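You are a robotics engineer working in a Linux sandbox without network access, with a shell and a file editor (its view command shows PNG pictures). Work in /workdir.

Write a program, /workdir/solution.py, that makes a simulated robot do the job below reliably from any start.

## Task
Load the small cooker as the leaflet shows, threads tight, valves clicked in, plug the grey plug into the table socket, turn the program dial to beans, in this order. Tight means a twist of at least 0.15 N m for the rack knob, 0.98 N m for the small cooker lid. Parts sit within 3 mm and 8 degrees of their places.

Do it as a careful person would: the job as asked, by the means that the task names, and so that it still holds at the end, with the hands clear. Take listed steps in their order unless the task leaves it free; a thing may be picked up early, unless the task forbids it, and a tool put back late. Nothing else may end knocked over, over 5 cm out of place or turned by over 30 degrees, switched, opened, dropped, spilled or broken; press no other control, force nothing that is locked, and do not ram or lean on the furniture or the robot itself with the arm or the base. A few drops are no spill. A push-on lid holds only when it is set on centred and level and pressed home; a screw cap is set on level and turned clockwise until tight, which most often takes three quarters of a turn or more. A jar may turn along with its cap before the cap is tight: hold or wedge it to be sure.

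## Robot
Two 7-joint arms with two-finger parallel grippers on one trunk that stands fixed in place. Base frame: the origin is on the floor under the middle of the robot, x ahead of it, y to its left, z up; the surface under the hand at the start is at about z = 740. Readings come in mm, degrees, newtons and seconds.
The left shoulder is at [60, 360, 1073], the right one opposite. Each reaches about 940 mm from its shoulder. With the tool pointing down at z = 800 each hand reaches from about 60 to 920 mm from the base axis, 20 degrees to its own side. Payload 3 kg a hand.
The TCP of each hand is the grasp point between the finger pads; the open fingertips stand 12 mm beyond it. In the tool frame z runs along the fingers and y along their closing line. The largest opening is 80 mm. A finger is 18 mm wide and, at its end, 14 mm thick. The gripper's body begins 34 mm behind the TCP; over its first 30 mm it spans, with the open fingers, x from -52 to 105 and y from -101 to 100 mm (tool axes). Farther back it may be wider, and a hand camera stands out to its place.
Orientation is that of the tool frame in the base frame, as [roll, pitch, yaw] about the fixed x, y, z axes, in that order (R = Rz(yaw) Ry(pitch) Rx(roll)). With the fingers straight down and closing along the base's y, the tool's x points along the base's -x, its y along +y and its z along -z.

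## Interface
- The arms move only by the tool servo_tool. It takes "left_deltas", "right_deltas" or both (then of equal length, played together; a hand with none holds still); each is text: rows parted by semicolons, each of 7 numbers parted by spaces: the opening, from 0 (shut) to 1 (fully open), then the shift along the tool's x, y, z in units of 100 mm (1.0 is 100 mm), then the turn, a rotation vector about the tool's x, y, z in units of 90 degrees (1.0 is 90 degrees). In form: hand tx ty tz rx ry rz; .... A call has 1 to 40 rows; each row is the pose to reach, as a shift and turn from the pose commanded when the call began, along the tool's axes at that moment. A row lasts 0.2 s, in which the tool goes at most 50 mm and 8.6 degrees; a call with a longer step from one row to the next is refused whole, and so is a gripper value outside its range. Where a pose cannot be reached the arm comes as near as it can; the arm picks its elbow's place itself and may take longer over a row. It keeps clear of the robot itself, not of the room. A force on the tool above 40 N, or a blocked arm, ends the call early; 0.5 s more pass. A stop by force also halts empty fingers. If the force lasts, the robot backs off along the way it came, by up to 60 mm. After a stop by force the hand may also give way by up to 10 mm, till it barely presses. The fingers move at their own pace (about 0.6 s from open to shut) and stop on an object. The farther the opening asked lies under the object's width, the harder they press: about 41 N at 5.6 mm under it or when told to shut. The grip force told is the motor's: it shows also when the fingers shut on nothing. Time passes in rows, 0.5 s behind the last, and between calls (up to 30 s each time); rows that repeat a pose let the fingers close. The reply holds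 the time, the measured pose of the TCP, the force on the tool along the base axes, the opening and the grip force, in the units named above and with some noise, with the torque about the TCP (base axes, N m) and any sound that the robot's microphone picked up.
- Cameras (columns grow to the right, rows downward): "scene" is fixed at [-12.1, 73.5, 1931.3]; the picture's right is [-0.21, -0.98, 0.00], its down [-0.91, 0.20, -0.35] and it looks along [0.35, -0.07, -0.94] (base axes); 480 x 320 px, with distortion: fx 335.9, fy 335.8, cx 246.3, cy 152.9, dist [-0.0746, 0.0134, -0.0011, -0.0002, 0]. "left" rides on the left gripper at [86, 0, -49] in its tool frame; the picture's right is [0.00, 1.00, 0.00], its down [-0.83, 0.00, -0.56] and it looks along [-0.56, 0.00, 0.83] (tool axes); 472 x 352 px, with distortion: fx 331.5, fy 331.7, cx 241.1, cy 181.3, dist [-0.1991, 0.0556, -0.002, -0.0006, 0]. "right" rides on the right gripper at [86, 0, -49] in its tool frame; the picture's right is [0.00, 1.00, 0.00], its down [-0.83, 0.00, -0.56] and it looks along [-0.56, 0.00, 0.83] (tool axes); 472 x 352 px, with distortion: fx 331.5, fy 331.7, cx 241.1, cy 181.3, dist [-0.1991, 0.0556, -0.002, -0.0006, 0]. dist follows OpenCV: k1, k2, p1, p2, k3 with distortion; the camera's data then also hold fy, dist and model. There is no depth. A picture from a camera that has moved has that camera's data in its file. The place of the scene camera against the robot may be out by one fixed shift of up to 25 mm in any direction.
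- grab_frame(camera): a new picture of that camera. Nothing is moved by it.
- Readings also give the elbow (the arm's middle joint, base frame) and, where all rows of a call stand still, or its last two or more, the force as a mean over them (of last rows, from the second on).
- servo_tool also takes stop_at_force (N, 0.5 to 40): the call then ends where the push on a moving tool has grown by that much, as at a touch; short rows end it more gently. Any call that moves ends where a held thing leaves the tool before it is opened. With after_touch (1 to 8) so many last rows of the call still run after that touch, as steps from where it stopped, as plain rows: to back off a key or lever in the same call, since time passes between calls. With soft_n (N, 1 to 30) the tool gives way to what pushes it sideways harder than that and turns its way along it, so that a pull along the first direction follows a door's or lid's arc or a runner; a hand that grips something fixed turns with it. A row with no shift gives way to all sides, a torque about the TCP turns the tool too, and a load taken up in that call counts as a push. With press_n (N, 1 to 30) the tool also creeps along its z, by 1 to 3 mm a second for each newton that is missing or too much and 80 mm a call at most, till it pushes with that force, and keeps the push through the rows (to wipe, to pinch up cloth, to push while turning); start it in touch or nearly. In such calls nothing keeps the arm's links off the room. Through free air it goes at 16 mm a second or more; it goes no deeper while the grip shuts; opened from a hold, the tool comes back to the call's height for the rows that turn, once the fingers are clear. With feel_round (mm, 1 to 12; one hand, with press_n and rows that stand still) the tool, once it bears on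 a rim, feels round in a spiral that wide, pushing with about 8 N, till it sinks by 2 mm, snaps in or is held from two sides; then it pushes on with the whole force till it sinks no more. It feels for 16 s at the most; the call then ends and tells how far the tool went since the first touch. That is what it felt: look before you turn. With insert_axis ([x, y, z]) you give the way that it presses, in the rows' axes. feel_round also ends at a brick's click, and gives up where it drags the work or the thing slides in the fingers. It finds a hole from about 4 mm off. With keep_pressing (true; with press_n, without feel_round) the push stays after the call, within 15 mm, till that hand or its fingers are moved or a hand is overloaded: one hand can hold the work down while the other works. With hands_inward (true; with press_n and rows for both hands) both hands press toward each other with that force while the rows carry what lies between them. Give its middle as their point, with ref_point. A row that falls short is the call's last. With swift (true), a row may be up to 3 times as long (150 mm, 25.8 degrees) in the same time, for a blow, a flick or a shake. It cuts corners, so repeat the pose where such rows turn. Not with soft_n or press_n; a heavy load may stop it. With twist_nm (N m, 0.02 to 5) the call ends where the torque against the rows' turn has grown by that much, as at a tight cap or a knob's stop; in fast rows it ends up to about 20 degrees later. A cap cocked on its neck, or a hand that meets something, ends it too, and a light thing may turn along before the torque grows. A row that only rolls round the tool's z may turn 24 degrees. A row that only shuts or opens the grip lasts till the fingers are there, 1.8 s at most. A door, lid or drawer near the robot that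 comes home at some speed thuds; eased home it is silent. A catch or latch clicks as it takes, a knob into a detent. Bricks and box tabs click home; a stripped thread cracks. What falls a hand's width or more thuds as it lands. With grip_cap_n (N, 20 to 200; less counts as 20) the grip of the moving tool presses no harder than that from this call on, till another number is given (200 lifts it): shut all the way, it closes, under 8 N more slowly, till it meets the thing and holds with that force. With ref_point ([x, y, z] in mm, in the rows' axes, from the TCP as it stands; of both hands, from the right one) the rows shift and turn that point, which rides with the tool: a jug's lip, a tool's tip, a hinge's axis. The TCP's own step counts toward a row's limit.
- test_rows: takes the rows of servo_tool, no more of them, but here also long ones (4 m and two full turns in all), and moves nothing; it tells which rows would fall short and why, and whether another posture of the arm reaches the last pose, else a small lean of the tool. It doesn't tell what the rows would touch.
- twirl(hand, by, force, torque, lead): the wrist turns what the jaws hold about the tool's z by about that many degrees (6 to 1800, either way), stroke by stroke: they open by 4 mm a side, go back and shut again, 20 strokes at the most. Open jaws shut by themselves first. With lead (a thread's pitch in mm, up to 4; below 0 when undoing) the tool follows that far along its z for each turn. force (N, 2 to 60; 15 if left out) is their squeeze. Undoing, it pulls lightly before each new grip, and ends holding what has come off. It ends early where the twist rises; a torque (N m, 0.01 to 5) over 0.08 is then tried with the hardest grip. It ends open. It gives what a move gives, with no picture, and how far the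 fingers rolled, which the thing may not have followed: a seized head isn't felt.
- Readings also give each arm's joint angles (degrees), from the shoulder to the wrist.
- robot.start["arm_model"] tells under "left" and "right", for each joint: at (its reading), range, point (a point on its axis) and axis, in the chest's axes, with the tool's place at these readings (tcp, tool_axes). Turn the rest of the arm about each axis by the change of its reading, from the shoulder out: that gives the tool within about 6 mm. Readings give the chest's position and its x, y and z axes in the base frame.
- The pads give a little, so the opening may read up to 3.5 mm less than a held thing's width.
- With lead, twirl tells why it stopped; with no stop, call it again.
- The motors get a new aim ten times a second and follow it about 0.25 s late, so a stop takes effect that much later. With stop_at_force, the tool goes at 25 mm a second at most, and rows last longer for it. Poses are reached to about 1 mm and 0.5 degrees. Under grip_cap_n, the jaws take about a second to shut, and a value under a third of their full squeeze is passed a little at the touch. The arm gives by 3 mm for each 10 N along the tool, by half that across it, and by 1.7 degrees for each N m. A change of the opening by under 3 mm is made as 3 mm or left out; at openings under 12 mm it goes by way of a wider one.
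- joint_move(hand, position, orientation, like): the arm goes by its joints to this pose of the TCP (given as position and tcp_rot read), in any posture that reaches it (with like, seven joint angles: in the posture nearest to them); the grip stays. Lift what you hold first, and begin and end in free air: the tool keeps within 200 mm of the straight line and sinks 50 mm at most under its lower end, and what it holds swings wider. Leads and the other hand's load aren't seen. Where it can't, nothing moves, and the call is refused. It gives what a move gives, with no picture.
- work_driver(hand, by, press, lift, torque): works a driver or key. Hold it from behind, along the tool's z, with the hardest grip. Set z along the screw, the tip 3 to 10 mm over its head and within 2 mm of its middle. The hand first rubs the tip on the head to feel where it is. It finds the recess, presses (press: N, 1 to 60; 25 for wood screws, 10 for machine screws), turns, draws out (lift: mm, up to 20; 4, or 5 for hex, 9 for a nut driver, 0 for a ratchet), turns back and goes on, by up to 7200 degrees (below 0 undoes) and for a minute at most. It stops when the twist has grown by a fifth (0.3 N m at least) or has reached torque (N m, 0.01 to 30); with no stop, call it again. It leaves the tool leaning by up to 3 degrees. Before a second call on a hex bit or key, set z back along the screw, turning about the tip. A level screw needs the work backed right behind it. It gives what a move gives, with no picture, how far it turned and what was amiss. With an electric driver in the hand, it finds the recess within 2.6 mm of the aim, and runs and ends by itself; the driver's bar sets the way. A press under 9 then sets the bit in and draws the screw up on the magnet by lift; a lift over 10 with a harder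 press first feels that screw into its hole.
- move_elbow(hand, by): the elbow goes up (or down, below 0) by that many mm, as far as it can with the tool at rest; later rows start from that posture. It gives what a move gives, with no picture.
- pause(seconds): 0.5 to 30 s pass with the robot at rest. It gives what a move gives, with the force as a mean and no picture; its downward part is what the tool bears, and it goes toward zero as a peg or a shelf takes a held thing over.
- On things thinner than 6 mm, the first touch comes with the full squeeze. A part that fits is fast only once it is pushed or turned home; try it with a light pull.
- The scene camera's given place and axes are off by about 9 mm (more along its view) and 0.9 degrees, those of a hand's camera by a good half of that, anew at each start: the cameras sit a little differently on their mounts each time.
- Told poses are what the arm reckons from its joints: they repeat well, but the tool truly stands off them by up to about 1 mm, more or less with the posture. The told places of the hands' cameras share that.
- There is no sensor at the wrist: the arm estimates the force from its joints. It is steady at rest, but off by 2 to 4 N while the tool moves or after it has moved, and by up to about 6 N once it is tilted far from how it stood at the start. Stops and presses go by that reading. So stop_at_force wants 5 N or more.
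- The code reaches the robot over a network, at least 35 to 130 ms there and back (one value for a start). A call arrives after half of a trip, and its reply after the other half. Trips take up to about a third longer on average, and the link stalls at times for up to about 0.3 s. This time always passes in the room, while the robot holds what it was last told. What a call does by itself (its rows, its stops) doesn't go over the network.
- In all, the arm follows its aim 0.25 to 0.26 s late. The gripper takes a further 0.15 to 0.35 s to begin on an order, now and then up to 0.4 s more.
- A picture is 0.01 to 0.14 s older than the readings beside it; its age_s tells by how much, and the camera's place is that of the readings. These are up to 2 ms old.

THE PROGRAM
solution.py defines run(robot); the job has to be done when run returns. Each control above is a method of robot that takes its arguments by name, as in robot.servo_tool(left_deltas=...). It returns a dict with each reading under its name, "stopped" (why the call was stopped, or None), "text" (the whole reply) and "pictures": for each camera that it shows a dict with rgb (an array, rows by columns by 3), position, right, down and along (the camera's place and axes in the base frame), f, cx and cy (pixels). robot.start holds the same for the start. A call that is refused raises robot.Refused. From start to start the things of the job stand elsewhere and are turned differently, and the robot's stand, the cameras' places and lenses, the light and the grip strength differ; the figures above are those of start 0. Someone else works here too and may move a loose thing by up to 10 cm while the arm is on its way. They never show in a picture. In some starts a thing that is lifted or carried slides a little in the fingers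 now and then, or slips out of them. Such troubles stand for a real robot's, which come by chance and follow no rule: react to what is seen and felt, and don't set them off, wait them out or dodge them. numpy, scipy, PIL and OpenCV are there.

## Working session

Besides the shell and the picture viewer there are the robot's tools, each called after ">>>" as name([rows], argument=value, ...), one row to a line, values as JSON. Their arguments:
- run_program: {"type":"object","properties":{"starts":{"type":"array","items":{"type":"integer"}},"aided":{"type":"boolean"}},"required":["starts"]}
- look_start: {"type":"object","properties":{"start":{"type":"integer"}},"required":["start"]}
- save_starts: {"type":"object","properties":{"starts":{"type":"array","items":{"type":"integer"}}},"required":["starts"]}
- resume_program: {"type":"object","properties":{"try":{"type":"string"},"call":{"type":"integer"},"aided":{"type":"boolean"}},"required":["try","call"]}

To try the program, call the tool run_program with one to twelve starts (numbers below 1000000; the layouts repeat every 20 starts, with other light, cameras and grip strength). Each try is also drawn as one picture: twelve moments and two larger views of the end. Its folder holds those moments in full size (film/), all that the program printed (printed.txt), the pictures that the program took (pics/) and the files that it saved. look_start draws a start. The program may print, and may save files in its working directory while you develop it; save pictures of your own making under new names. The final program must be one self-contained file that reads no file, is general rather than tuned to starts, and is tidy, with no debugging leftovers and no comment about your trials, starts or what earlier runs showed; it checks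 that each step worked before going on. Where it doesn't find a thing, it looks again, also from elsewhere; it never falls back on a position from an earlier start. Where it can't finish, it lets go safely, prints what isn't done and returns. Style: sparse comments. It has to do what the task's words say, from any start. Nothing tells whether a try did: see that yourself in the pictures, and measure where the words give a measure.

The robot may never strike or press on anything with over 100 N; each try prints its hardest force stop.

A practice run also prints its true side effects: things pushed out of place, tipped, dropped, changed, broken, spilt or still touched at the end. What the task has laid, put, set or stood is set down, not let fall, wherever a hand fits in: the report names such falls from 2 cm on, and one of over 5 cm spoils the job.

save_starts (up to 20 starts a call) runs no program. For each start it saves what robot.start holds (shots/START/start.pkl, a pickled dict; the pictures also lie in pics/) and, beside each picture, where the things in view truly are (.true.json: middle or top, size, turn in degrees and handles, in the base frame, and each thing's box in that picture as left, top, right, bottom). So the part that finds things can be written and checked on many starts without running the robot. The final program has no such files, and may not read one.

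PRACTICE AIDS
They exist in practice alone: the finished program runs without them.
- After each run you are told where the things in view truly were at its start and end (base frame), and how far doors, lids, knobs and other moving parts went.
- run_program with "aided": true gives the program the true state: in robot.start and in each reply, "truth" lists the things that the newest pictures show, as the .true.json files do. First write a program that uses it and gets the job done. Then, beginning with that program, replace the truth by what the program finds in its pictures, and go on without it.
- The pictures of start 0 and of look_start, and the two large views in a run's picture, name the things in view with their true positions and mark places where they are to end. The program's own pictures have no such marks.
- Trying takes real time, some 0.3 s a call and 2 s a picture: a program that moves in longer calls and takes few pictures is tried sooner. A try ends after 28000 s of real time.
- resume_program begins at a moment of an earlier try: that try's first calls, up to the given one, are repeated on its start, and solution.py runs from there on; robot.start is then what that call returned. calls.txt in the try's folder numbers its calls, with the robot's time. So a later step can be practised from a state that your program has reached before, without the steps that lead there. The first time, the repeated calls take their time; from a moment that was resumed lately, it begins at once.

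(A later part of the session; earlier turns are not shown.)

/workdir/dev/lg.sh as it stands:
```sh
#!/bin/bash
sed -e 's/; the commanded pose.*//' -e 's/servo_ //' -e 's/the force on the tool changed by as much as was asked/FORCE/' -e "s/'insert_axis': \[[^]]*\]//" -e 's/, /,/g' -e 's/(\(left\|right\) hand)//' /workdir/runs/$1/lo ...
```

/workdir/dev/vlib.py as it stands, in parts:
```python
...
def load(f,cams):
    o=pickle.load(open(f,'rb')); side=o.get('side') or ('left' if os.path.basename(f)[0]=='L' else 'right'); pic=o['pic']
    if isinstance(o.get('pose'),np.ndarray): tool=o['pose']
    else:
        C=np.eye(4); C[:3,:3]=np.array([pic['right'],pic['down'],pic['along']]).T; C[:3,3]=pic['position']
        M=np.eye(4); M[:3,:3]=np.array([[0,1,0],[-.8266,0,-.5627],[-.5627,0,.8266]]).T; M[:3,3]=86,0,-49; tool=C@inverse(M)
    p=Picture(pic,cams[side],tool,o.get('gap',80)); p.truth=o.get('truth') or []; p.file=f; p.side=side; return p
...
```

```bash
cd /workdir && dev/lg.sh 014_start5 260 | awk '/STEP pot/,/STEP steam/' | grep -v '^   look\|nominal\|settled\|moved   '
```

```text
STEP pot real 112 cpu 50
PLAN pot left 7.9 [754.6 340.5 867. ] [638.8  68.6 939. ] 0
#47 t88 l  p[754.2,341.8,986.6] r[179.8,-0.1,177.8] F[-0.1,0.1,-0.9] M[-0.1,-0.06,0.19] gap 40.0 q[-6,30,10,88,-6,62,3] 
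   REFIT pot True rate 0.84 share 0.57 moved [ 1.1 -0.3  0. ] at [752.  248.3 740. ] err [-0.  -0.7  0. ] yaw -2.1/-88 tilt 0.0/0
#49 t89 l  p[755.1,339.9,899.4] r[-179.9,0.0,177.7] F[0.1,0.6,-1.1] M[-0.2,0.04,0.22] gap 40.0 q[-6,37,9,92,-6,52,3] 
#50 t91 l {'stop_at_force': 9} p[756.2,340.9,866.8] r[-179.9,0.0,177.7] F[1.7,-0.8,-0.6] M[-0.06,0.18,0.22] gap 40.0 q[-6,40,8,92,-7,49,3] 
#51 t93 l {'grip_cap_n': 200} p[755.2,340.9,866.8] r[-179.9,-0.1,177.3] F[-2.1,2.7,-0.1] M[-0.15,0.25,-0.07] gap 3.5 q[-6,40,8,92,-7,49,3] 
#52 t96 l  p[738.4,349.7,928.8] r[179.6,0.0,177.7] F[-0.8,1.0,-6.3] M[0.05,-0.03,-0.11] gap 3.5 q[-6,31,9,96,-6,53,2] 
#54 t99 l  p[638.6,69.5,1091.9] r[-179.5,-0.2,179.5] F[1.7,-0.1,-5.1] M[0.21,0.21,0.18] gap 3.5 q[11,18,18,93,-5,70,29] 
#55 t100 l  p[639.4,69.3,1089.8] r[179.9,0.1,-179.6] F[-0.5,1.9,-5.6] M[-0.06,0.02,0.3] gap 3.5 q[12,18,18,93,-6,70,31] 
   HELD pot rates 0.27 0.56 0.59 apart 5.0 
#57 t101 l  p[645.0,65.3,1064.4] r[179.9,-0.1,179.9] F[0.5,1.3,-6.8] M[0.19,0.1,0.1] gap 3.5 q[9,20,20,94,-8,68,31] 
#58 t103 l {'stop_at_force': 10} p[645.4,65.3,1051.4] r[-180.0,-0.3,179.6] F[-1.9,1.3,-4.2] M[0.27,0.13,0.07] gap 3.5 q[9,21,20,95,-8,66,31] stopped in row 5 : FORCE
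#59 t112 l {'press_n': 10,'feel_round': 6} p[641.5,66.3,971.0] r[-179.7,0.6,177.0] F[1.4,0.0,-4.3] M[0.26,0.29,0.2] gap 3.5 q[10,24,19,102,-10,55,30] the left tool went since the first touch: [-3.5,0.5,-79.5]
#60 t114 l {'stop_at_force': 10} p[641.6,66.5,937.7] r[-179.8,0.6,177.0] F[-0.4,-1.4,-3.3] M[0.37,0.08,0.34] gap 3.5 q[10,27,18,103,-10,51,30] stopped in row 9 : FORCE
#61 t116 l  p[641.6,66.6,937.7] r[-179.8,0.6,177.0] F[0.4,-0.2,-1.4] M[-0.21,0.17,0.17] gap 29.3 q[10,27,18,103,-10,51,30] 
#62 t118 l  p[641.8,66.1,1057.9] r[-179.8,0.5,177.0] F[-0.1,0.0,-0.9] M[-0.27,0.12,0.09] gap 29.3 q[10,19,20,96,-7,65,28] 
   REFIT pot True rate 0.90 share 0.58 moved [1.  1.6 0.1] at [639.6 -21.7 800.1] err [-0.4 -0.7  0.1] yaw 0.2/-87 tilt 0.0/0
STEP rack real 202 cpu 51
PLAN rack left 9.5 [535.3 251.3 845. ] [638.6 -23.4 908. ] 0
#65 t122 l  p[534.4,251.8,964.8] r[179.9,-0.2,93.9] F[-0.4,-0.4,-1.6] M[-0.1,0.1,0.32] gap 50.5 q[-4,-2,17,138,0,44,-74] 
   REFIT rack True rate 0.83 share 0.99 moved [ 0.2 -0.3  0. ] at [535.6 251.  740. ] err [-1.4 -0.   0. ] yaw -6.0/-6 tilt 0.0/0
#67 t124 l  p[536.7,250.3,877.2] r[-179.9,0.4,94.4] F[0.1,-0.6,-0.1] M[-0.02,0.09,0.19] gap 50.5 q[-4,10,16,140,-4,31,-70] 
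#68 t126 l {'stop_at_force': 9} p[535.4,251.5,844.7] r[-179.9,-0.1,94.0] F[0.7,1.0,-1.4] M[-0.09,0.19,0.33] gap 50.5 q[-3,14,14,140,-8,27,-67] 
#69 t128 l {'grip_cap_n': 200} p[535.4,251.5,844.6] r[-179.9,-0.1,94.0] F[-0.1,1.5,-1.1] M[-0.14,0.04,0.3] gap 11.3 q[-3,14,14,140,-8,27,-67] 
#70 t130 l  p[534.8,250.8,904.5] r[-179.9,-0.1,94.0] F[1.5,0.6,-3.6] M[-0.24,0.24,0.08] gap 11.3 q[-4,6,17,140,-3,35,-71] 
#72 t133 l  p[637.7,-24.2,1082.9] r[179.7,-0.1,133.8] F[1.0,-0.4,-3.6] M[-0.14,0.15,0.14] gap 11.3 q[16,28,24,80,-12,74,-6] 
   HELD rack rates 0.55 0.58 0.59 apart 4.7 
#74 t134 l  p[638.4,-23.3,1057.0] r[179.8,0.4,133.8] F[-0.7,0.5,-2.4] M[-0.17,-0.07,0.07] gap 11.3 q[13,29,26,83,-13,70,-6] 
#75 t141 l {'stop_at_force': 8} p[638.6,-23.5,908.1] r[179.9,0.4,133.8] F[-1.3,0.6,0.0] M[-0.16,-0.04,0.23] gap 11.3 q[15,38,23,92,-17,54,-3] stopped in row 32 : FORCE
#76 t143 l  p[638.6,-23.6,908.1] r[179.9,0.4,133.8] F[-1.5,0.3,-0.3] M[-0.1,-0.05,0.23] gap 41.2 q[15,38,23,92,-17,54,-3] 
#77 t145 l  p[637.4,-23.1,1027.9] r[179.9,0.4,133.8] F[1.4,-1.0,0.1] M[0.03,0.44,0.11] gap 41.2 q[14,30,25,86,-13,66,-5] 
   REFIT rack True rate 0.65 share 0.97 moved [ 0.2  0.2 -0.7] at [638.8 -23.1 802.3] err [-1.2 -0.1 -0.7] yaw 32.4/33 tilt 0.0/0
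STEP bean pan real 234 cpu 53
PLAN bean pan left 8.2 [680.6 486.7 785.5] [638.8 -23.1 908.5] 0
#80 t149 l  p[680.7,486.6,906.0] r[179.9,0.1,134.5] F[-1.7,0.5,-1.2] M[-0.15,-0.21,0.07] gap 55.1 q[-21,26,10,108,-6,46,-53] 
   REFIT bean pan True rate 0.92 share 0.95 moved [-0.8 -1.1  0. ] at [679.8 485.6 740. ] err [-1.2 -0.4  0. ] yaw -0.6/138 tilt 0.0/0
#82 t151 l  p[679.3,485.3,817.0] r[-179.9,0.0,134.5] F[0.3,-0.6,-0.8] M[-0.11,-0.04,0.25] gap 55.1 q[-21,36,10,108,-10,37,-51] 
#83 t153 l {'stop_at_force': 9} p[679.9,485.9,785.7] r[-179.9,0.0,134.5] F[-0.4,-1.2,-0.1] M[0.01,0.02,0.25] gap 55.1 q[-21,40,9,107,-10,34,-50] 
#84 t155 l {'grip_cap_n': 200} p[679.9,486.1,785.8] r[-180.0,0.0,134.6] F[-0.6,0.0,0.2] M[-0.13,0.13,0.3] gap 24.9 q[-21,40,9,107,-10,34,-50] 
#85 t157 l  p[680.0,485.5,845.2] r[-179.9,0.0,134.5] F[-0.7,0.0,-5.1] M[-0.27,0.11,0.04] gap 24.6 q[-22,33,11,108,-9,40,-51] 
#87 t161 l  p[637.8,-22.9,1015.9] r[179.8,0.0,135.0] F[0.3,-0.4,-5.2] M[-0.07,0.21,0.26] gap 24.6 q[13,31,26,87,-15,66,-3] 
#88 t162 l  p[639.0,-24.0,1018.3] r[179.9,-0.1,134.8] F[-0.3,0.0,-5.0] M[-0.15,0.09,0.12] gap 24.6 q[13,31,26,86,-14,66,-4] 
   HELD bean pan rates 0.42 0.64 0.65 apart 0.3 
#90 t163 l  p[637.7,-22.4,992.9] r[179.9,-0.1,134.8] F[1.1,-0.5,-4.8] M[-0.14,0.14,0.21] gap 24.6 q[13,32,26,88,-15,63,-3] 
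#91 t168 l {'stop_at_force': 8} p[638.8,-23.4,906.1] r[-179.8,0.3,134.6] F[-0.7,-1.5,-1.6] M[-0.13,0.1,0.32] gap 24.6 q[14,38,24,92,-18,54,-2] 
#92 t169 l  p[638.5,-23.1,906.0] r[-179.8,0.4,134.6] F[-1.2,-0.7,2.9] M[-0.15,0.01,0.2] gap 49.6 q[14,38,24,92,-18,54,-2] 
#93 t171 l  p[638.0,-22.4,1025.1] r[-179.8,0.3,134.6] F[-0.3,-0.7,-2.1] M[-0.06,0.09,0.13] gap 49.6 q[13,30,26,86,-14,67,-4] 
   REFIT bean pan True rate 0.77 share 0.90 moved [-1.6 -2.2  0.4] at [637.2 -25.3 819.4] err [-0.8 -0.3  0.4] yaw 0.0/130 tilt 0.0/0
STEP rice pan real 276 cpu 54
PLAN rice pan left 11.9 [409.3 498.  785.5] [638.8 -23.1 908.5] 0
#96 t176 l  p[407.7,497.7,908.0] r[-179.6,0.0,48.2] F[-0.1,0.5,0.7] M[-0.28,-0.09,0.2] gap 54.5 q[-22,-12,0,160,-1,32,-153] 
#97 t177 l  p[409.3,497.3,905.2] r[180.0,0.1,48.2] F[1.2,0.3,1.7] M[-0.26,0.08,0.2] gap 54.5 q[-21,-11,0,160,0,31,-153] 
   REFIT rice pan True rate 0.68 share 0.95 moved [-1.6  0.8  0. ] at [407.7 498.7 740. ] err [-1.3 -0.3  0. ] yaw 2.9/-52 tilt 0.0/0
#99 t178 l  p[408.2,499.0,817.9] r[179.9,0.0,47.7] F[0.1,1.2,0.1] M[-0.31,0.13,0.12] gap 54.5 q[-21,6,-1,160,0,14,-154] 
#100 t180 l {'stop_at_force': 9} p[408.4,498.9,785.0] r[179.9,-0.1,48.2] F[0.3,-0.2,-0.5] M[-0.17,0.05,0.19] gap 54.5 q[-21,13,0,159,1,8,-154] 
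#101 t182 l {'grip_cap_n': 200} p[408.2,498.8,785.0] r[179.9,-0.1,48.2] F[-0.2,-1.4,-0.1] M[-0.27,-0.09,0.21] gap 25.5 q[-21,13,0,159,1,8,-154] 
#102 t184 l  p[407.7,499.0,845.1] r[179.9,0.0,48.2] F[-0.4,-0.6,-5.5] M[-0.1,0.15,-0.03] gap 25.5 q[-22,0,0,161,0,19,-154] 
#104 t189 l  p[637.2,-24.8,1016.3] r[-180.0,0.0,44.7] F[0.5,-0.9,-4.3] M[-0.07,0.07,0.18] gap 25.2 q[11,32,29,86,-16,66,-93] 
#105 t190 l  p[639.5,-23.3,1017.4] r[-179.9,0.0,44.7] F[1.3,0.4,-3.4] M[-0.28,0.11,0.14] gap 25.2 q[11,32,29,86,-16,67,-93] 
   HELD rice pan rates 0.33 0.64 0.49 apart 25.3 
#107 t191 l  p[638.6,-22.7,992.4] r[179.9,-0.5,45.2] F[0.3,0.9,-5.4] M[-0.19,0.36,0.19] gap 25.2 q[11,33,28,88,-17,63,-92] 
#108 t196 l {'stop_at_force': 8} p[638.4,-23.7,906.3] r[179.9,-0.5,45.3] F[1.8,-1.3,-3.4] M[-0.01,0.31,0.36] gap 25.2 q[12,39,26,92,-20,54,-90] stopped in row 19 : FORCE
#109 t197 l  p[638.3,-23.7,906.3] r[179.9,-0.5,45.3] F[1.5,-0.4,-0.4] M[0.07,0.32,0.33] gap 50.2 q[12,39,26,92,-20,54,-90] 
#110 t199 l  p[636.8,-24.1,1026.2] r[179.9,-0.5,45.2] F[0.1,-1.7,-0.6] M[0.09,0.02,0.01] gap 50.2 q[11,31,29,86,-16,67,-92] 
   REFIT rice pan True rate 0.65 share 0.95 moved [-1.2 -0.7  0.1] at [637.6 -23.9 861.1] err [-0.4  0.1  0.1] yaw 0.1/-56 tilt 0.0/0
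STEP knob real 325 cpu 55
PLAN knob left 4.9 [457.5 124.4 757. ] [638.8 -23.1 920. ] 0
#113 t203 l  p[457.4,123.5,826.9] r[-179.9,0.1,7.1] F[-0.5,1.0,-1.1] M[-0.28,-0.04,0.2] gap 50.2 q[-1,16,29,144,-20,23,-128] 
   REFIT knob True rate 0.83 share 1.00 moved [-0.1 -0.4  0. ] at [457.3 124.  740. ] err [-1.7  0.   0. ] yaw 7.3/70 tilt 0.0/0
#115 t204 l  p[457.6,124.3,788.9] r[-179.9,0.0,7.1] F[0.3,-0.4,0.1] M[-0.07,0.12,0.3] gap 50.2 q[3,23,23,142,-28,19,-122] 
#116 t206 l {'stop_at_force': 9} p[457.7,124.2,757.2] r[179.7,-0.1,7.1] F[0.1,0.4,1.4] M[-0.09,0.11,0.34] gap 50.2 q[7,28,18,140,-33,15,-118] 
#117 t208 l {'grip_cap_n': 200} p[457.6,124.3,757.1] r[179.7,-0.1,7.1] F[0.3,0.3,1.3] M[-0.09,0.13,0.34] gap 29.0 q[7,28,18,140,-33,15,-118] 
#118 t210 l  p[457.2,123.7,817.2] r[179.7,-0.1,7.1] F[1.8,0.6,-1.9] M[-0.12,0.23,0.11] gap 29.0 q[-2,18,28,144,-23,22,-126] 
#120 t214 l  p[639.1,-23.5,962.8] r[-179.8,0.0,14.9] F[0.1,-0.1,-0.6] M[-0.06,0.07,0.1] gap 29.0 q[7,36,34,89,-22,62,-119] 
   HELD knob rates 0.33 0.56 0.66 apart 27.1 
#122 t215 l  p[639.2,-22.9,937.9] r[179.8,-0.1,14.9] F[-0.4,-0.2,-0.5] M[-0.22,0.07,0.28] gap 29.0 q[7,38,33,90,-23,58,-118] 
#123 t216 l {'stop_at_force': 6} p[639.4,-23.3,932.0] r[179.8,-0.1,14.9] F[-1.5,-0.4,1.0] M[-0.2,-0.04,0.36] gap 29.0 q[7,38,33,90,-24,58,-118] stopped in row 6 : FORCE
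#124 t221 l {'press_n': 10,'feel_round': 3} p[637.5,-24.7,926.1] r[179.8,0.0,14.9] F[-0.7,2.2,0.0] M[-0.31,0.08,0.32] gap 29.0 q[7,39,33,91,-24,57,-118] the left tool went since the first touch: [-1.9,-1.5,-5.9] | stopped in row 5 : it sank and bears again,or 
#125 t285 twirl l {'by': 1200,'force': 20,'torque': 0.25,'lead': 1} p[638.3,-25.2,923.6] r[-179.6,0.3,-65.9] F[-1.0,0.2,-1.2] M[-0.14,-0.06,0.05] gap 45.2 q[-1,44,45,90,-35,61,-193] fingers rolled: 980.0 | strokes: 6
#126 t350 twirl l {'by': 1200,'force': 20,'torque': 0.25,'lead': 1} p[638.2,-24.5,922.5] r[-179.4,-0.4,-65.8] F[-1.4,-0.4,-1.0] M[-0.01,-0.13,0.16] gap 45.2 q[-1,44,44,90,-34,60,-193] fingers rolled: 900.0 | strokes: 6
#127 t396 twirl l {'by': 1200,'force': 20,'torque': 0.25,'lead': 1} p[638.2,-25.0,922.0] r[179.9,-0.6,49.2] F[1.1,1.6,-1.4] M[-0.33,0.15,0.22] gap 44.9 q[13,37,25,91,-19,56,-86] fingers rolled: 286.0 | strokes: 5 | stopped: the twist at the wrist rose to the t
#128 t397 l  p[638.2,-25.0,922.0] r[179.9,-0.6,49.2] F[1.1,1.6,-1.6] M[-0.34,0.16,0.25] gap 58.9 q[13,37,25,91,-19,56,-86] 
#129 t399 l  p[637.1,-25.4,991.9] r[179.9,-0.6,49.2] F[1.6,-0.9,-1.8] M[-0.02,0.14,-0.03] gap 58.9 q[12,32,27,88,-16,63,-88] 
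   REFIT knob True rate 0.76 share 1.00 moved [-3.3 -3.2 -0.7] at [635.6 -26.3 902.3] err [-2.4 -0.3 -0.7] yaw -0.4/62 tilt 0.0/0
STEP lid real 778 cpu 56
PLAN lid right 4.0 [ 478.9 -336.7  824.5] [ 629.1  -30.3 1010.5] 0
#132 t404 l  p[398.6,599.7,1150.1] r[-179.9,0.0,-144.8] F[0.5,0.8,-1.5] M[-0.25,0.14,0.13] gap 58.9 q[-34,-26,-1,133,0,73,0] 
#134 t410 r  p[478.9,-336.7,945.0] r[179.9,-0.1,-80.1] F[1.3,-0.5,-0.6] M[0.13,-0.04,0.13] gap 55.1 q[16,-10,-14,151,-4,39,-94] 
   REFIT lid True rate 0.83 share 0.86 moved [ 0.2 -0.5  0. ] at [ 490.7 -335.1  740. ] err [-1.3 -0.1  0. ] yaw -79.9/-79 tilt 0.0/0
#136 t411 r  p[479.4,-336.6,856.2] r[-179.8,0.2,-79.7] F[0.4,0.2,-0.6] M[0.19,0.16,0.11] gap 55.1 q[17,4,-13,153,3,23,-99] 
#137 t413 r {'stop_at_force': 9} p[479.4,-337.8,824.3] r[179.7,0.0,-80.2] F[0.4,0.7,-1.3] M[0.02,0.14,0.17] gap 55.1 q[16,10,-12,152,6,19,-101] 
#138 t415 r {'grip_cap_n': 200} p[479.6,-337.8,824.4] r[179.7,0.0,-79.9] F[0.8,0.5,-0.6] M[0.21,0.15,0.47] gap 17.7 q[16,10,-12,152,6,19,-102] 
#139 t417 r  p[478.4,-337.5,883.8] r[179.6,0.0,-80.2] F[1.6,1.6,-9.9] M[-0.03,0.25,-0.08] gap 17.7 q[17,-1,-14,153,-1,29,-96] 
#141 t421 r  p[627.8,-29.5,1059.1] r[-179.6,-0.2,-53.9] F[0.2,1.1,-7.7] M[-0.09,0.01,0.02] gap 17.7 q[29,19,2,94,-1,66,-95] 
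#142 t422 r  p[628.9,-30.6,1056.8] r[179.6,-0.1,-54.4] F[0.2,1.3,-6.7] M[0.05,0.04,0.09] gap 17.7 q[29,20,2,94,-1,67,-95] 
   HELD lid rates 0.56 0.67 0.67 apart 0.2 
#144 t423 r  p[629.4,-30.5,1032.2] r[-180.0,-0.1,-53.9] F[-0.1,1.2,-8.7] M[-0.05,-0.16,0.05] gap 17.7 q[28,21,2,96,-1,63,-96] 
#145 t426 r {'stop_at_force': 14} p[630.5,-30.9,1010.5] r[-180.0,-0.1,-53.9] F[3.8,-0.1,-1.6] M[0.05,-0.01,0.07] gap 17.7 q[28,22,2,97,-1,60,-96] 
#146 t430 r {'press_n': 16} p[628.0,-25.5,1009.7] r[-179.3,0.2,-82.4] F[-0.6,-1.1,9.1] M[-0.07,-0.19,0.66] gap 17.7 q[32,22,-1,98,0,60,-67] 
#147 t432 r {'press_n': 16} p[627.6,-24.0,1009.7] r[-179.1,0.3,-92.3] F[-0.9,-4.4,10.5] M[-0.03,-0.21,0.94] gap 18.3 q[33,22,-2,98,1,59,-58] 
#148 t433 r {'press_n': 16} p[627.6,-23.6,1009.4] r[-179.1,0.5,-97.2] F[0.1,-3.6,8.1] M[0.16,0.05,1.07] gap 19.7 q[33,22,-3,98,1,59,-53] 
#149 t435 r {'press_n': 16} p[627.8,-22.5,1009.3] r[-179.3,0.2,-101.8] F[-1.2,-6.7,8.4] M[0.03,0.01,1.12] gap 21.5 q[34,22,-3,98,1,60,-48] 
#150 t437 r {'press_n': 16} p[627.8,-22.0,1008.7] r[-179.3,0.1,-105.8] F[-2.4,-8.1,8.7] M[-0.05,-0.26,1.24] gap 22.9 q[34,22,-4,97,1,60,-44] 
#151 t438 r {'press_n': 16} p[627.8,-21.1,1008.6] r[-179.3,0.0,-109.4] F[-2.1,-5.9,8.7] M[-0.02,-0.13,1.3] gap 24.6 q[35,23,-4,97,1,60,-40] 
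#152 t440 r {'press_n': 16} p[627.9,-20.3,1008.8] r[-179.1,0.3,-113.3] F[-3.6,-5.7,9.9] M[-0.21,-0.29,1.44] gap 26.4 q[35,23,-5,97,2,60,-37] 
#153 t441 r  p[627.5,-19.5,997.7] r[-179.8,0.1,-115.8] F[0.2,0.4,-0.1] M[0.01,-0.05,0.12] gap 56.3 q[35,23,-5,98,2,59,-35] 
#154 t443 r  p[627.0,-19.2,1117.8] r[-179.8,0.1,-115.8] F[-0.4,1.0,-1.3] M[-0.05,-0.1,0.01] gap 56.3 q[35,19,-4,86,1,75,-34] 
   REFIT lid True rate 0.77 share 0.86 moved [-0.  -0.2 -0.1] at [638.6 -23.6 925.9] err [-1.4  0.4 -0.1] yaw -90.3/-90 tilt 0.0/0
#157 t446 r  p[671.0,-113.9,1141.2] r[-180.0,-14.3,-87.4] F[-1.0,1.1,-1.3] M[-0.03,-0.12,-0.01] gap 80.0 q[30,23,-5,77,-11,86,-66] 
#160 t451 r  p[401.2,-599.7,1149.9] r[-180.0,-0.2,145.0] F[0.3,-0.6,-1.2] M[0.0,0.03,0.1] gap 80.0 q[-4,-29,-26,133,-13,74,11] 
#162 t455 l  p[553.0,76.7,1128.9] r[180.0,-4.1,143.2] F[0.5,0.1,0.3] M[-0.07,0.11,0.02] gap 80.0 q[-1,5,32,104,-3,76,-5] 
   REFIT cooker True rate 0.65 share 0.54 moved [ 0.3 -0.3  0. ] at [638.9 -23.7 740. ] err [-1.1  0.3  0. ] yaw 0.0/0 tilt 0.0/0
   REFIT lid True rate 0.69 share 1.00 moved [ 0.2 -0.   0. ] at [638.8 -23.6 925.9] err [-1.2  0.4 -0.1] yaw -90.6/-90 tilt 0.0/0
STEP steam valve real 877 cpu 58
```

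```bash
cd /workdir && cat > dev/tr.py <<'EOF'
import sys,glob,pickle
names=sys.argv[2].split(',')
for f in sorted(glob.glob(f'/workdir/runs/{sys.argv[1]}/[0-9]*.pkl')):
    d=pickle.load(open(f,'rb')); out=[]
    for t in d['truth'] or []:
        if any(n in t['name'] for n in names): out.append('%s %s y%s t%s'%(t['name'].split()[-1] if 'pan' not in t['name'] else t['name'],[int(v) for v in t['centre']],t.get('yaw'),t.get('tilt')))
    if 'surve' not in f and out: print(f.split('/')[-1][:-4],' | '.join(out))
EOF
python dev/tr.py 014_start5 "pot,rack,pan" | head -14; python dev/tr.py 014_start2 "pot,rack,pan" | head -14
```

```text
048_pot pot [752, 249, 810] y-88.0 t0 | pan rack [537, 251, 796] y-6.0 t0 | bean pan [681, 486, 761] y138.0 t0 | rice pan [409, 499, 761] y-52.0 t0 | knob [459, 124, 751] y70.0 t0
056_pot pot [645, -20, 1031] y-82.0 t1 | pan rack [537, 251, 796] y-6.0 t0 | bean pan [681, 486, 761] y138.0 t0 | rice pan [409, 499, 761] y-52.0 t0 | knob [459, 124, 751] y70.0 t0
063_pot pot [640, -21, 870] y-87.0 t0 | pan rack [537, 251, 796] y-6.0 t0 | bean pan [681, 486, 761] y138.0 t0 | rice pan [409, 499, 761] y-52.0 t0 | knob [459, 124, 751] y70.0 t0
066_rack pot [640, -21, 870] y-87.0 t0 | pan rack [537, 251, 796] y-6.0 t0 | bean pan [681, 486, 761] y138.0 t0 | rice pan [409, 499, 761] y-52.0 t0 | knob [459, 124, 751] y70.0 t0
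073_rack pot [640, -21, 870] y-87.0 t0 | pan rack [638, -23, 1035] y33.0 t2 | bean pan [681, 486, 761] y138.0 t0 | rice pan [409, 499, 761] y-52.0 t0 | knob [459, 124, 751] y70.0 t0
078_rack pot [640, -21, 870] y-87.0 t0 | pan rack [640, -23, 859] y33.0 t0 | bean pan [681, 486, 761] y138.0 t0 | rice pan [409, 499, 761] y-52.0 t0 | knob [459, 124, 751] y70.0 t0
081_bean pot [640, -21, 870] y-87.0 t0 | pan rack [640, -23, 859] y33.0 t0 | bean pan [681, 486, 761] y138.0 t0 | rice pan [409, 499, 761] y-52.0 t0 | knob [459, 124, 751] y70.0 t0
089_bean pot [640, -21, 870] y-87.0 t0 | pan rack [640, -23, 859] y33.0 t0 | bean pan [639, -24, 993] y135.0 t0 | rice pan [409, 499, 761] y-52.0 t0 | knob [459, 124, 751] y70.0 t0
094_bean pot [640, -21, 870] y-87.0 t0 | pan rack [639, -25, 859] y35.0 t0 | bean pan [638, -25, 840] y130.0 t0 | rice pan [409, 499, 761] y-52.0 t0 | knob [459, 124, 751] y70.0 t0
098_rice pot [640, -21, 870] y-87.0 t0 | pan rack [639, -25, 859] y35.0 t0 | bean pan [638, -25, 840] y130.0 t0 | rice pan [409, 499, 761] y-52.0 t0 | knob [459, 124, 751] y70.0 t0
106_rice pot [640, -21, 870] y-87.0 t0 | pan rack [639, -25, 859] y35.0 t0 | bean pan [638, -25, 840] y130.0 t0 | rice pan [640, -23, 993] y-56.0 t1 | knob [459, 124, 751] y70.0 t0
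111_rice pot [640, -21, 870] y-87.0 t0 | pan rack [639, -25, 859] y35.0 t0 | bean pan [638, -25, 840] y130.0 t0 | rice pan [638, -24, 882] y-56.0 t0 | knob [459, 124, 751] y70.0 t0
114_knob pot [640, -21, 870] y-87.0 t0 | pan rack [639, -25, 859] y35.0 t0 | bean pan [638, -25, 840] y130.0 t0 | rice pan [638, -24, 882] y-56.0 t0 | knob [459, 124, 751] y70.0 t0
121_knob pot [640, -21, 870] y-87.0 t0 | pan rack [639, -25, 859] y35.0 t0 | bean pan [638, -25, 840] y130.0 t0 | rice pan [638, -24, 882] y-56.0 t0 | knob [640, -23, 957] y78.0 t0
047_pot pot [680, 189, 810] y-93.0 t0 | pan rack [451, 198, 796] y-180.0 t0 | bean pan [759, 440, 761] y-57.0 t0 | rice pan [403, 422, 761] y-149.0 t0 | knob [320, 111, 751] y96.0 t0
055_pot pot [592, -74, 1031] y-98.0 t1 | pan rack [451, 198, 796] y-180.0 t0 | bean pan [759, 440, 761] y-57.0 t0 | rice pan [403, 422, 761] y-149.0 t0 | knob [320, 111, 751] y96.0 t0
060_pot pot [591, -72, 870] y-98.0 t0 | pan rack [451, 198, 796] y-180.0 t0 | bean pan [759, 440, 761] y-57.0 t0 | rice pan [403, 422, 761] y-149.0 t0 | knob [320, 111, 751] y96.0 t0
063_rack pot [591, -72, 870] y-98.0 t0 | pan rack [451, 198, 796] y-180.0 t0 | bean pan [759, 440, 761] y-57.0 t0 | rice pan [403, 422, 761] y-149.0 t0 | knob [320, 111, 751] y96.0 t0
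071_rack pot [591, -72, 870] y-98.0 t0 | pan rack [590, -73, 1034] y155.0 t0 | bean pan [759, 440, 761] y-57.0 t0 | rice pan [403, 422, 761] y-149.0 t0 | knob [320, 111, 751] y96.0 t0
076_rack pot [591, -72, 870] y-99.0 t0 | pan rack [590, -75, 859] y154.0 t0 | bean pan [759, 440, 761] y-57.0 t0 | rice pan [403, 422, 761] y-149.0 t0 | knob [320, 111, 751] y96.0 t0
079_bean pot [591, -72, 870] y-99.0 t0 | pan rack [590, -75, 859] y154.0 t0 | bean pan [759, 440, 761] y-57.0 t0 | rice pan [403, 422, 761] y-149.0 t0 | knob [320, 111, 751] y96.0 t0
087_bean pot [591, -72, 870] y-99.0 t0 | pan rack [590, -75, 859] y154.0 t0 | bean pan [590, -74, 992] y-59.0 t0 | rice pan [403, 422, 761] y-149.0 t0 | knob [320, 111, 751] y96.0 t0
092_bean pot [591, -72, 870] y-99.0 t0 | pan rack [590, -75, 859] y154.0 t0 | bean pan [590, -75, 840] y-59.0 t0 | rice pan [403, 422, 761] y-149.0 t0 | knob [320, 111, 751] y96.0 t0
095_rice pot [591, -72, 870] y-99.0 t0 | pan rack [590, -75, 859] y154.0 t0 | bean pan [590, -75, 840] y-59.0 t0 | rice pan [403, 422, 761] y-149.0 t0 | knob [320, 111, 751] y96.0 t0
103_rice pot [591, -72, 870] y-99.0 t0 | pan rack [590, -75, 859] y154.0 t0 | bean pan [590, -75, 840] y-59.0 t0 | rice pan [590, -76, 993] y-149.0 t1 | knob [320, 111, 751] y96.0 t0
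108_rice pot [591, -72, 870] y-99.0 t0 | pan rack [590, -75, 859] y154.0 t0 | bean pan [590, -75, 840] y-59.0 t0 | rice pan [590, -76, 882] y-149.0 t0 | knob [320, 111, 751] y96.0 t0
119_knob pot [591, -72, 870] y-99.0 t0 | pan rack [590, -75, 859] y154.0 t0 | bean pan [590, -75, 840] y-59.0 t0 | rice pan [590, -76, 882] y-149.0 t0 | knob [320, 111, 751] y96.0 t0
126_knob pot [591, -72, 870] y-99.0 t0 | pan rack [590, -75, 859] y154.0 t0 | bean pan [590, -75, 840] y-59.0 t0 | rice pan [590, -76, 882] y-149.0 t0 | knob [591, -74, 957] y100.0 t0
```

View /workdir/runs/014_start2/film.png

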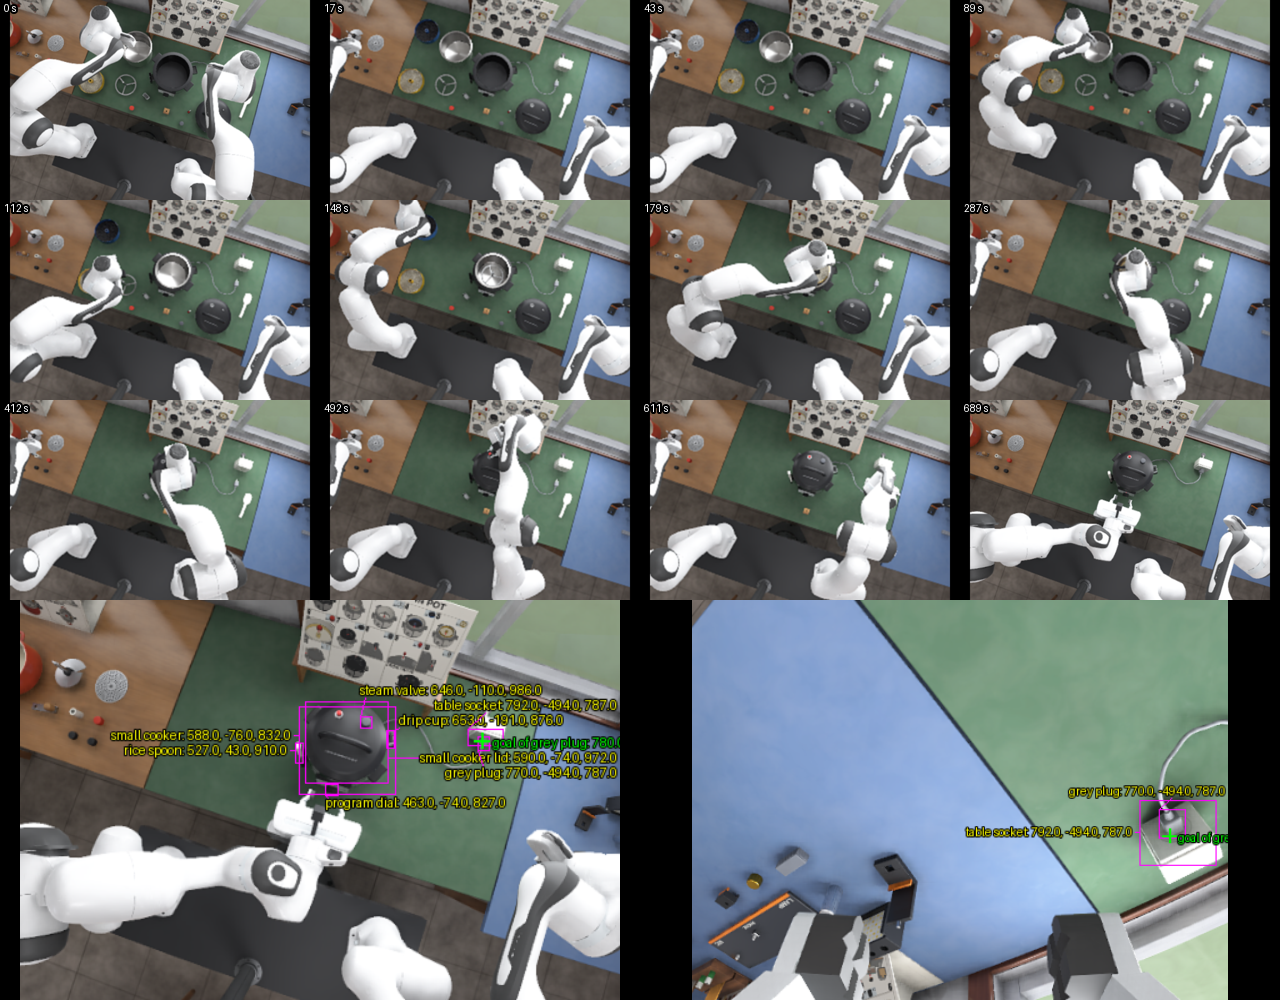

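```bash
cd /workdir && ls start0/pics runs/014_start2 | head -40; python - <<'EOF'
import pickle
d=pickle.load(open('/workdir/runs/014_start2/135_knob.pkl','rb'))
for t in d['truth']: print(t)
EOF
```

```text
runs/014_start2:
005_surve.pkl
008_surve.pkl
012_surve.pkl
015_surve.pkl
020_surve.pkl
023_surve.pkl
027_surve.pkl
030_surve.pkl
033_surve.pkl
036_surve.pkl
041_surve.pkl
044_surve.pkl
047_pot.pkl
055_pot.pkl
060_pot.pkl
063_rack.pkl
071_rack.pkl
076_rack.pkl
079_bean.pkl
087_bean.pkl
092_bean.pkl
095_rice.pkl
103_rice.pkl
108_rice.pkl
119_knob.pkl
126_knob.pkl
135_knob.pkl
138_lid.pkl
146_lid.pkl
158_lid.pkl
161_lid.pkl
164_lid.pkl
167_steam.pkl
175_steam.pkl
182_steam.pkl
189_float.pkl
197_float.pkl
202_float.pkl
209_float.pkl
{'name': 'small inner pot', 'centre': [591.0, -73.0, 870.0], 'size': [200.0, 200.0, 140.0], 'yaw': -99.0, 'tilt': 0, 'foot_top_z': [800.0, 940.0]}
{'name': 'pan rack', 'centre': [591.0, -75.0, 859.0], 'size': [140.0, 140.0, 112.0], 'yaw': 153.0, 'tilt': 0, 'foot_top_z': [803.0, 915.0]}
{'name': 'bean pan', 'centre': [591.0, -75.0, 840.0], 'size': [164.0, 164.0, 42.0], 'yaw': -60.0, 'tilt': 0, 'foot_top_z': [819.0, 861.0]}
{'name': 'rice pan', 'centre': [591.0, -76.0, 882.0], 'size': [164.0, 164.0, 42.0], 'yaw': -150.0, 'tilt': 0, 'foot_top_z': [861.0, 903.0]}
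{'name': 'drip cup', 'centre': [421.0, 45.0, 761.0], 'size': [40.0, 24.0, 42.0], 'yaw': 62.0, 'tilt': 0, 'foot_top_z': [740.0, 782.0]}
{'name': 'rice spoon', 'centre': [562.0, -590.0, 747.0], 'size': [50.0, 14.0, 170.0], 'yaw': -96.0, 'tilt': 90, 'foot_top_z': [740.0, 754.0]}
{'name': 'rack knob', 'centre': [591.0, -75.0, 914.0], 'size': [30.0, 30.0, 22.0], 'yaw': 85.0, 'tilt': 0, 'foot_top_z': [903.0, 925.0]}
{'name': 'small cooker lid', 'centre': [432.0, -405.0, 786.0], 'size': [230.0, 230.0, 92.0], 'yaw': -95.0, 'tilt': 0, 'foot_top_z': [740.0, 832.0], 'handles': [[420.0, -404.0, 821.0]]}
{'name': 'steam valve', 'centre': [325.0, -224.0, 752.0], 'size': [27.0, 27.0, 24.0], 'yaw': -107.0, 'tilt': 0, 'foot_top_z': [740.0, 764.0]}
{'name': 'program dial', 'centre': [463.0, -74.0, 827.0], 'handles': [[457.0, -74.0, 827.0]], 'moves': 'turns', 'axis': [1.0, 0.0, 0.0], 'pivot': [470.0, -74.0, 827.0], 'now': 0.0, 'shut_open': [0.0, 210.0]}
{'name': 'small cooker', 'centre': [588.0, -76.0, 832.0], 'size': [281.0, 234.0, 185.0], 'yaw': -90.0, 'tilt': 0, 'foot_top_z': [740.0, 925.0]}
{'name': 'leaflet', 'centre': [878.0, -74.0, 1033.0], 'size': [420.0, 193.0, 265.0], 'yaw': -90.0, 'tilt': 0, 'foot_top_z': [900.0, 1165.0]}
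{'name': 'pin block', 'centre': [370.0, -109.0, 748.0], 'size': [36.0, 36.0, 16.0], 'yaw': -90.0, 'tilt': 0, 'foot_top_z': [740.0, 756.0]}
{'name': 'small cooker cord', 'centre': [677.0, -324.0, 748.0], 'corners': [[598.0, -459.0, 744.0], [654.0, -494.0, 752.0], [741.0, -189.0, 753.0], [690.0, -144.0, 770.0]], 'top_z': 771.0}
```

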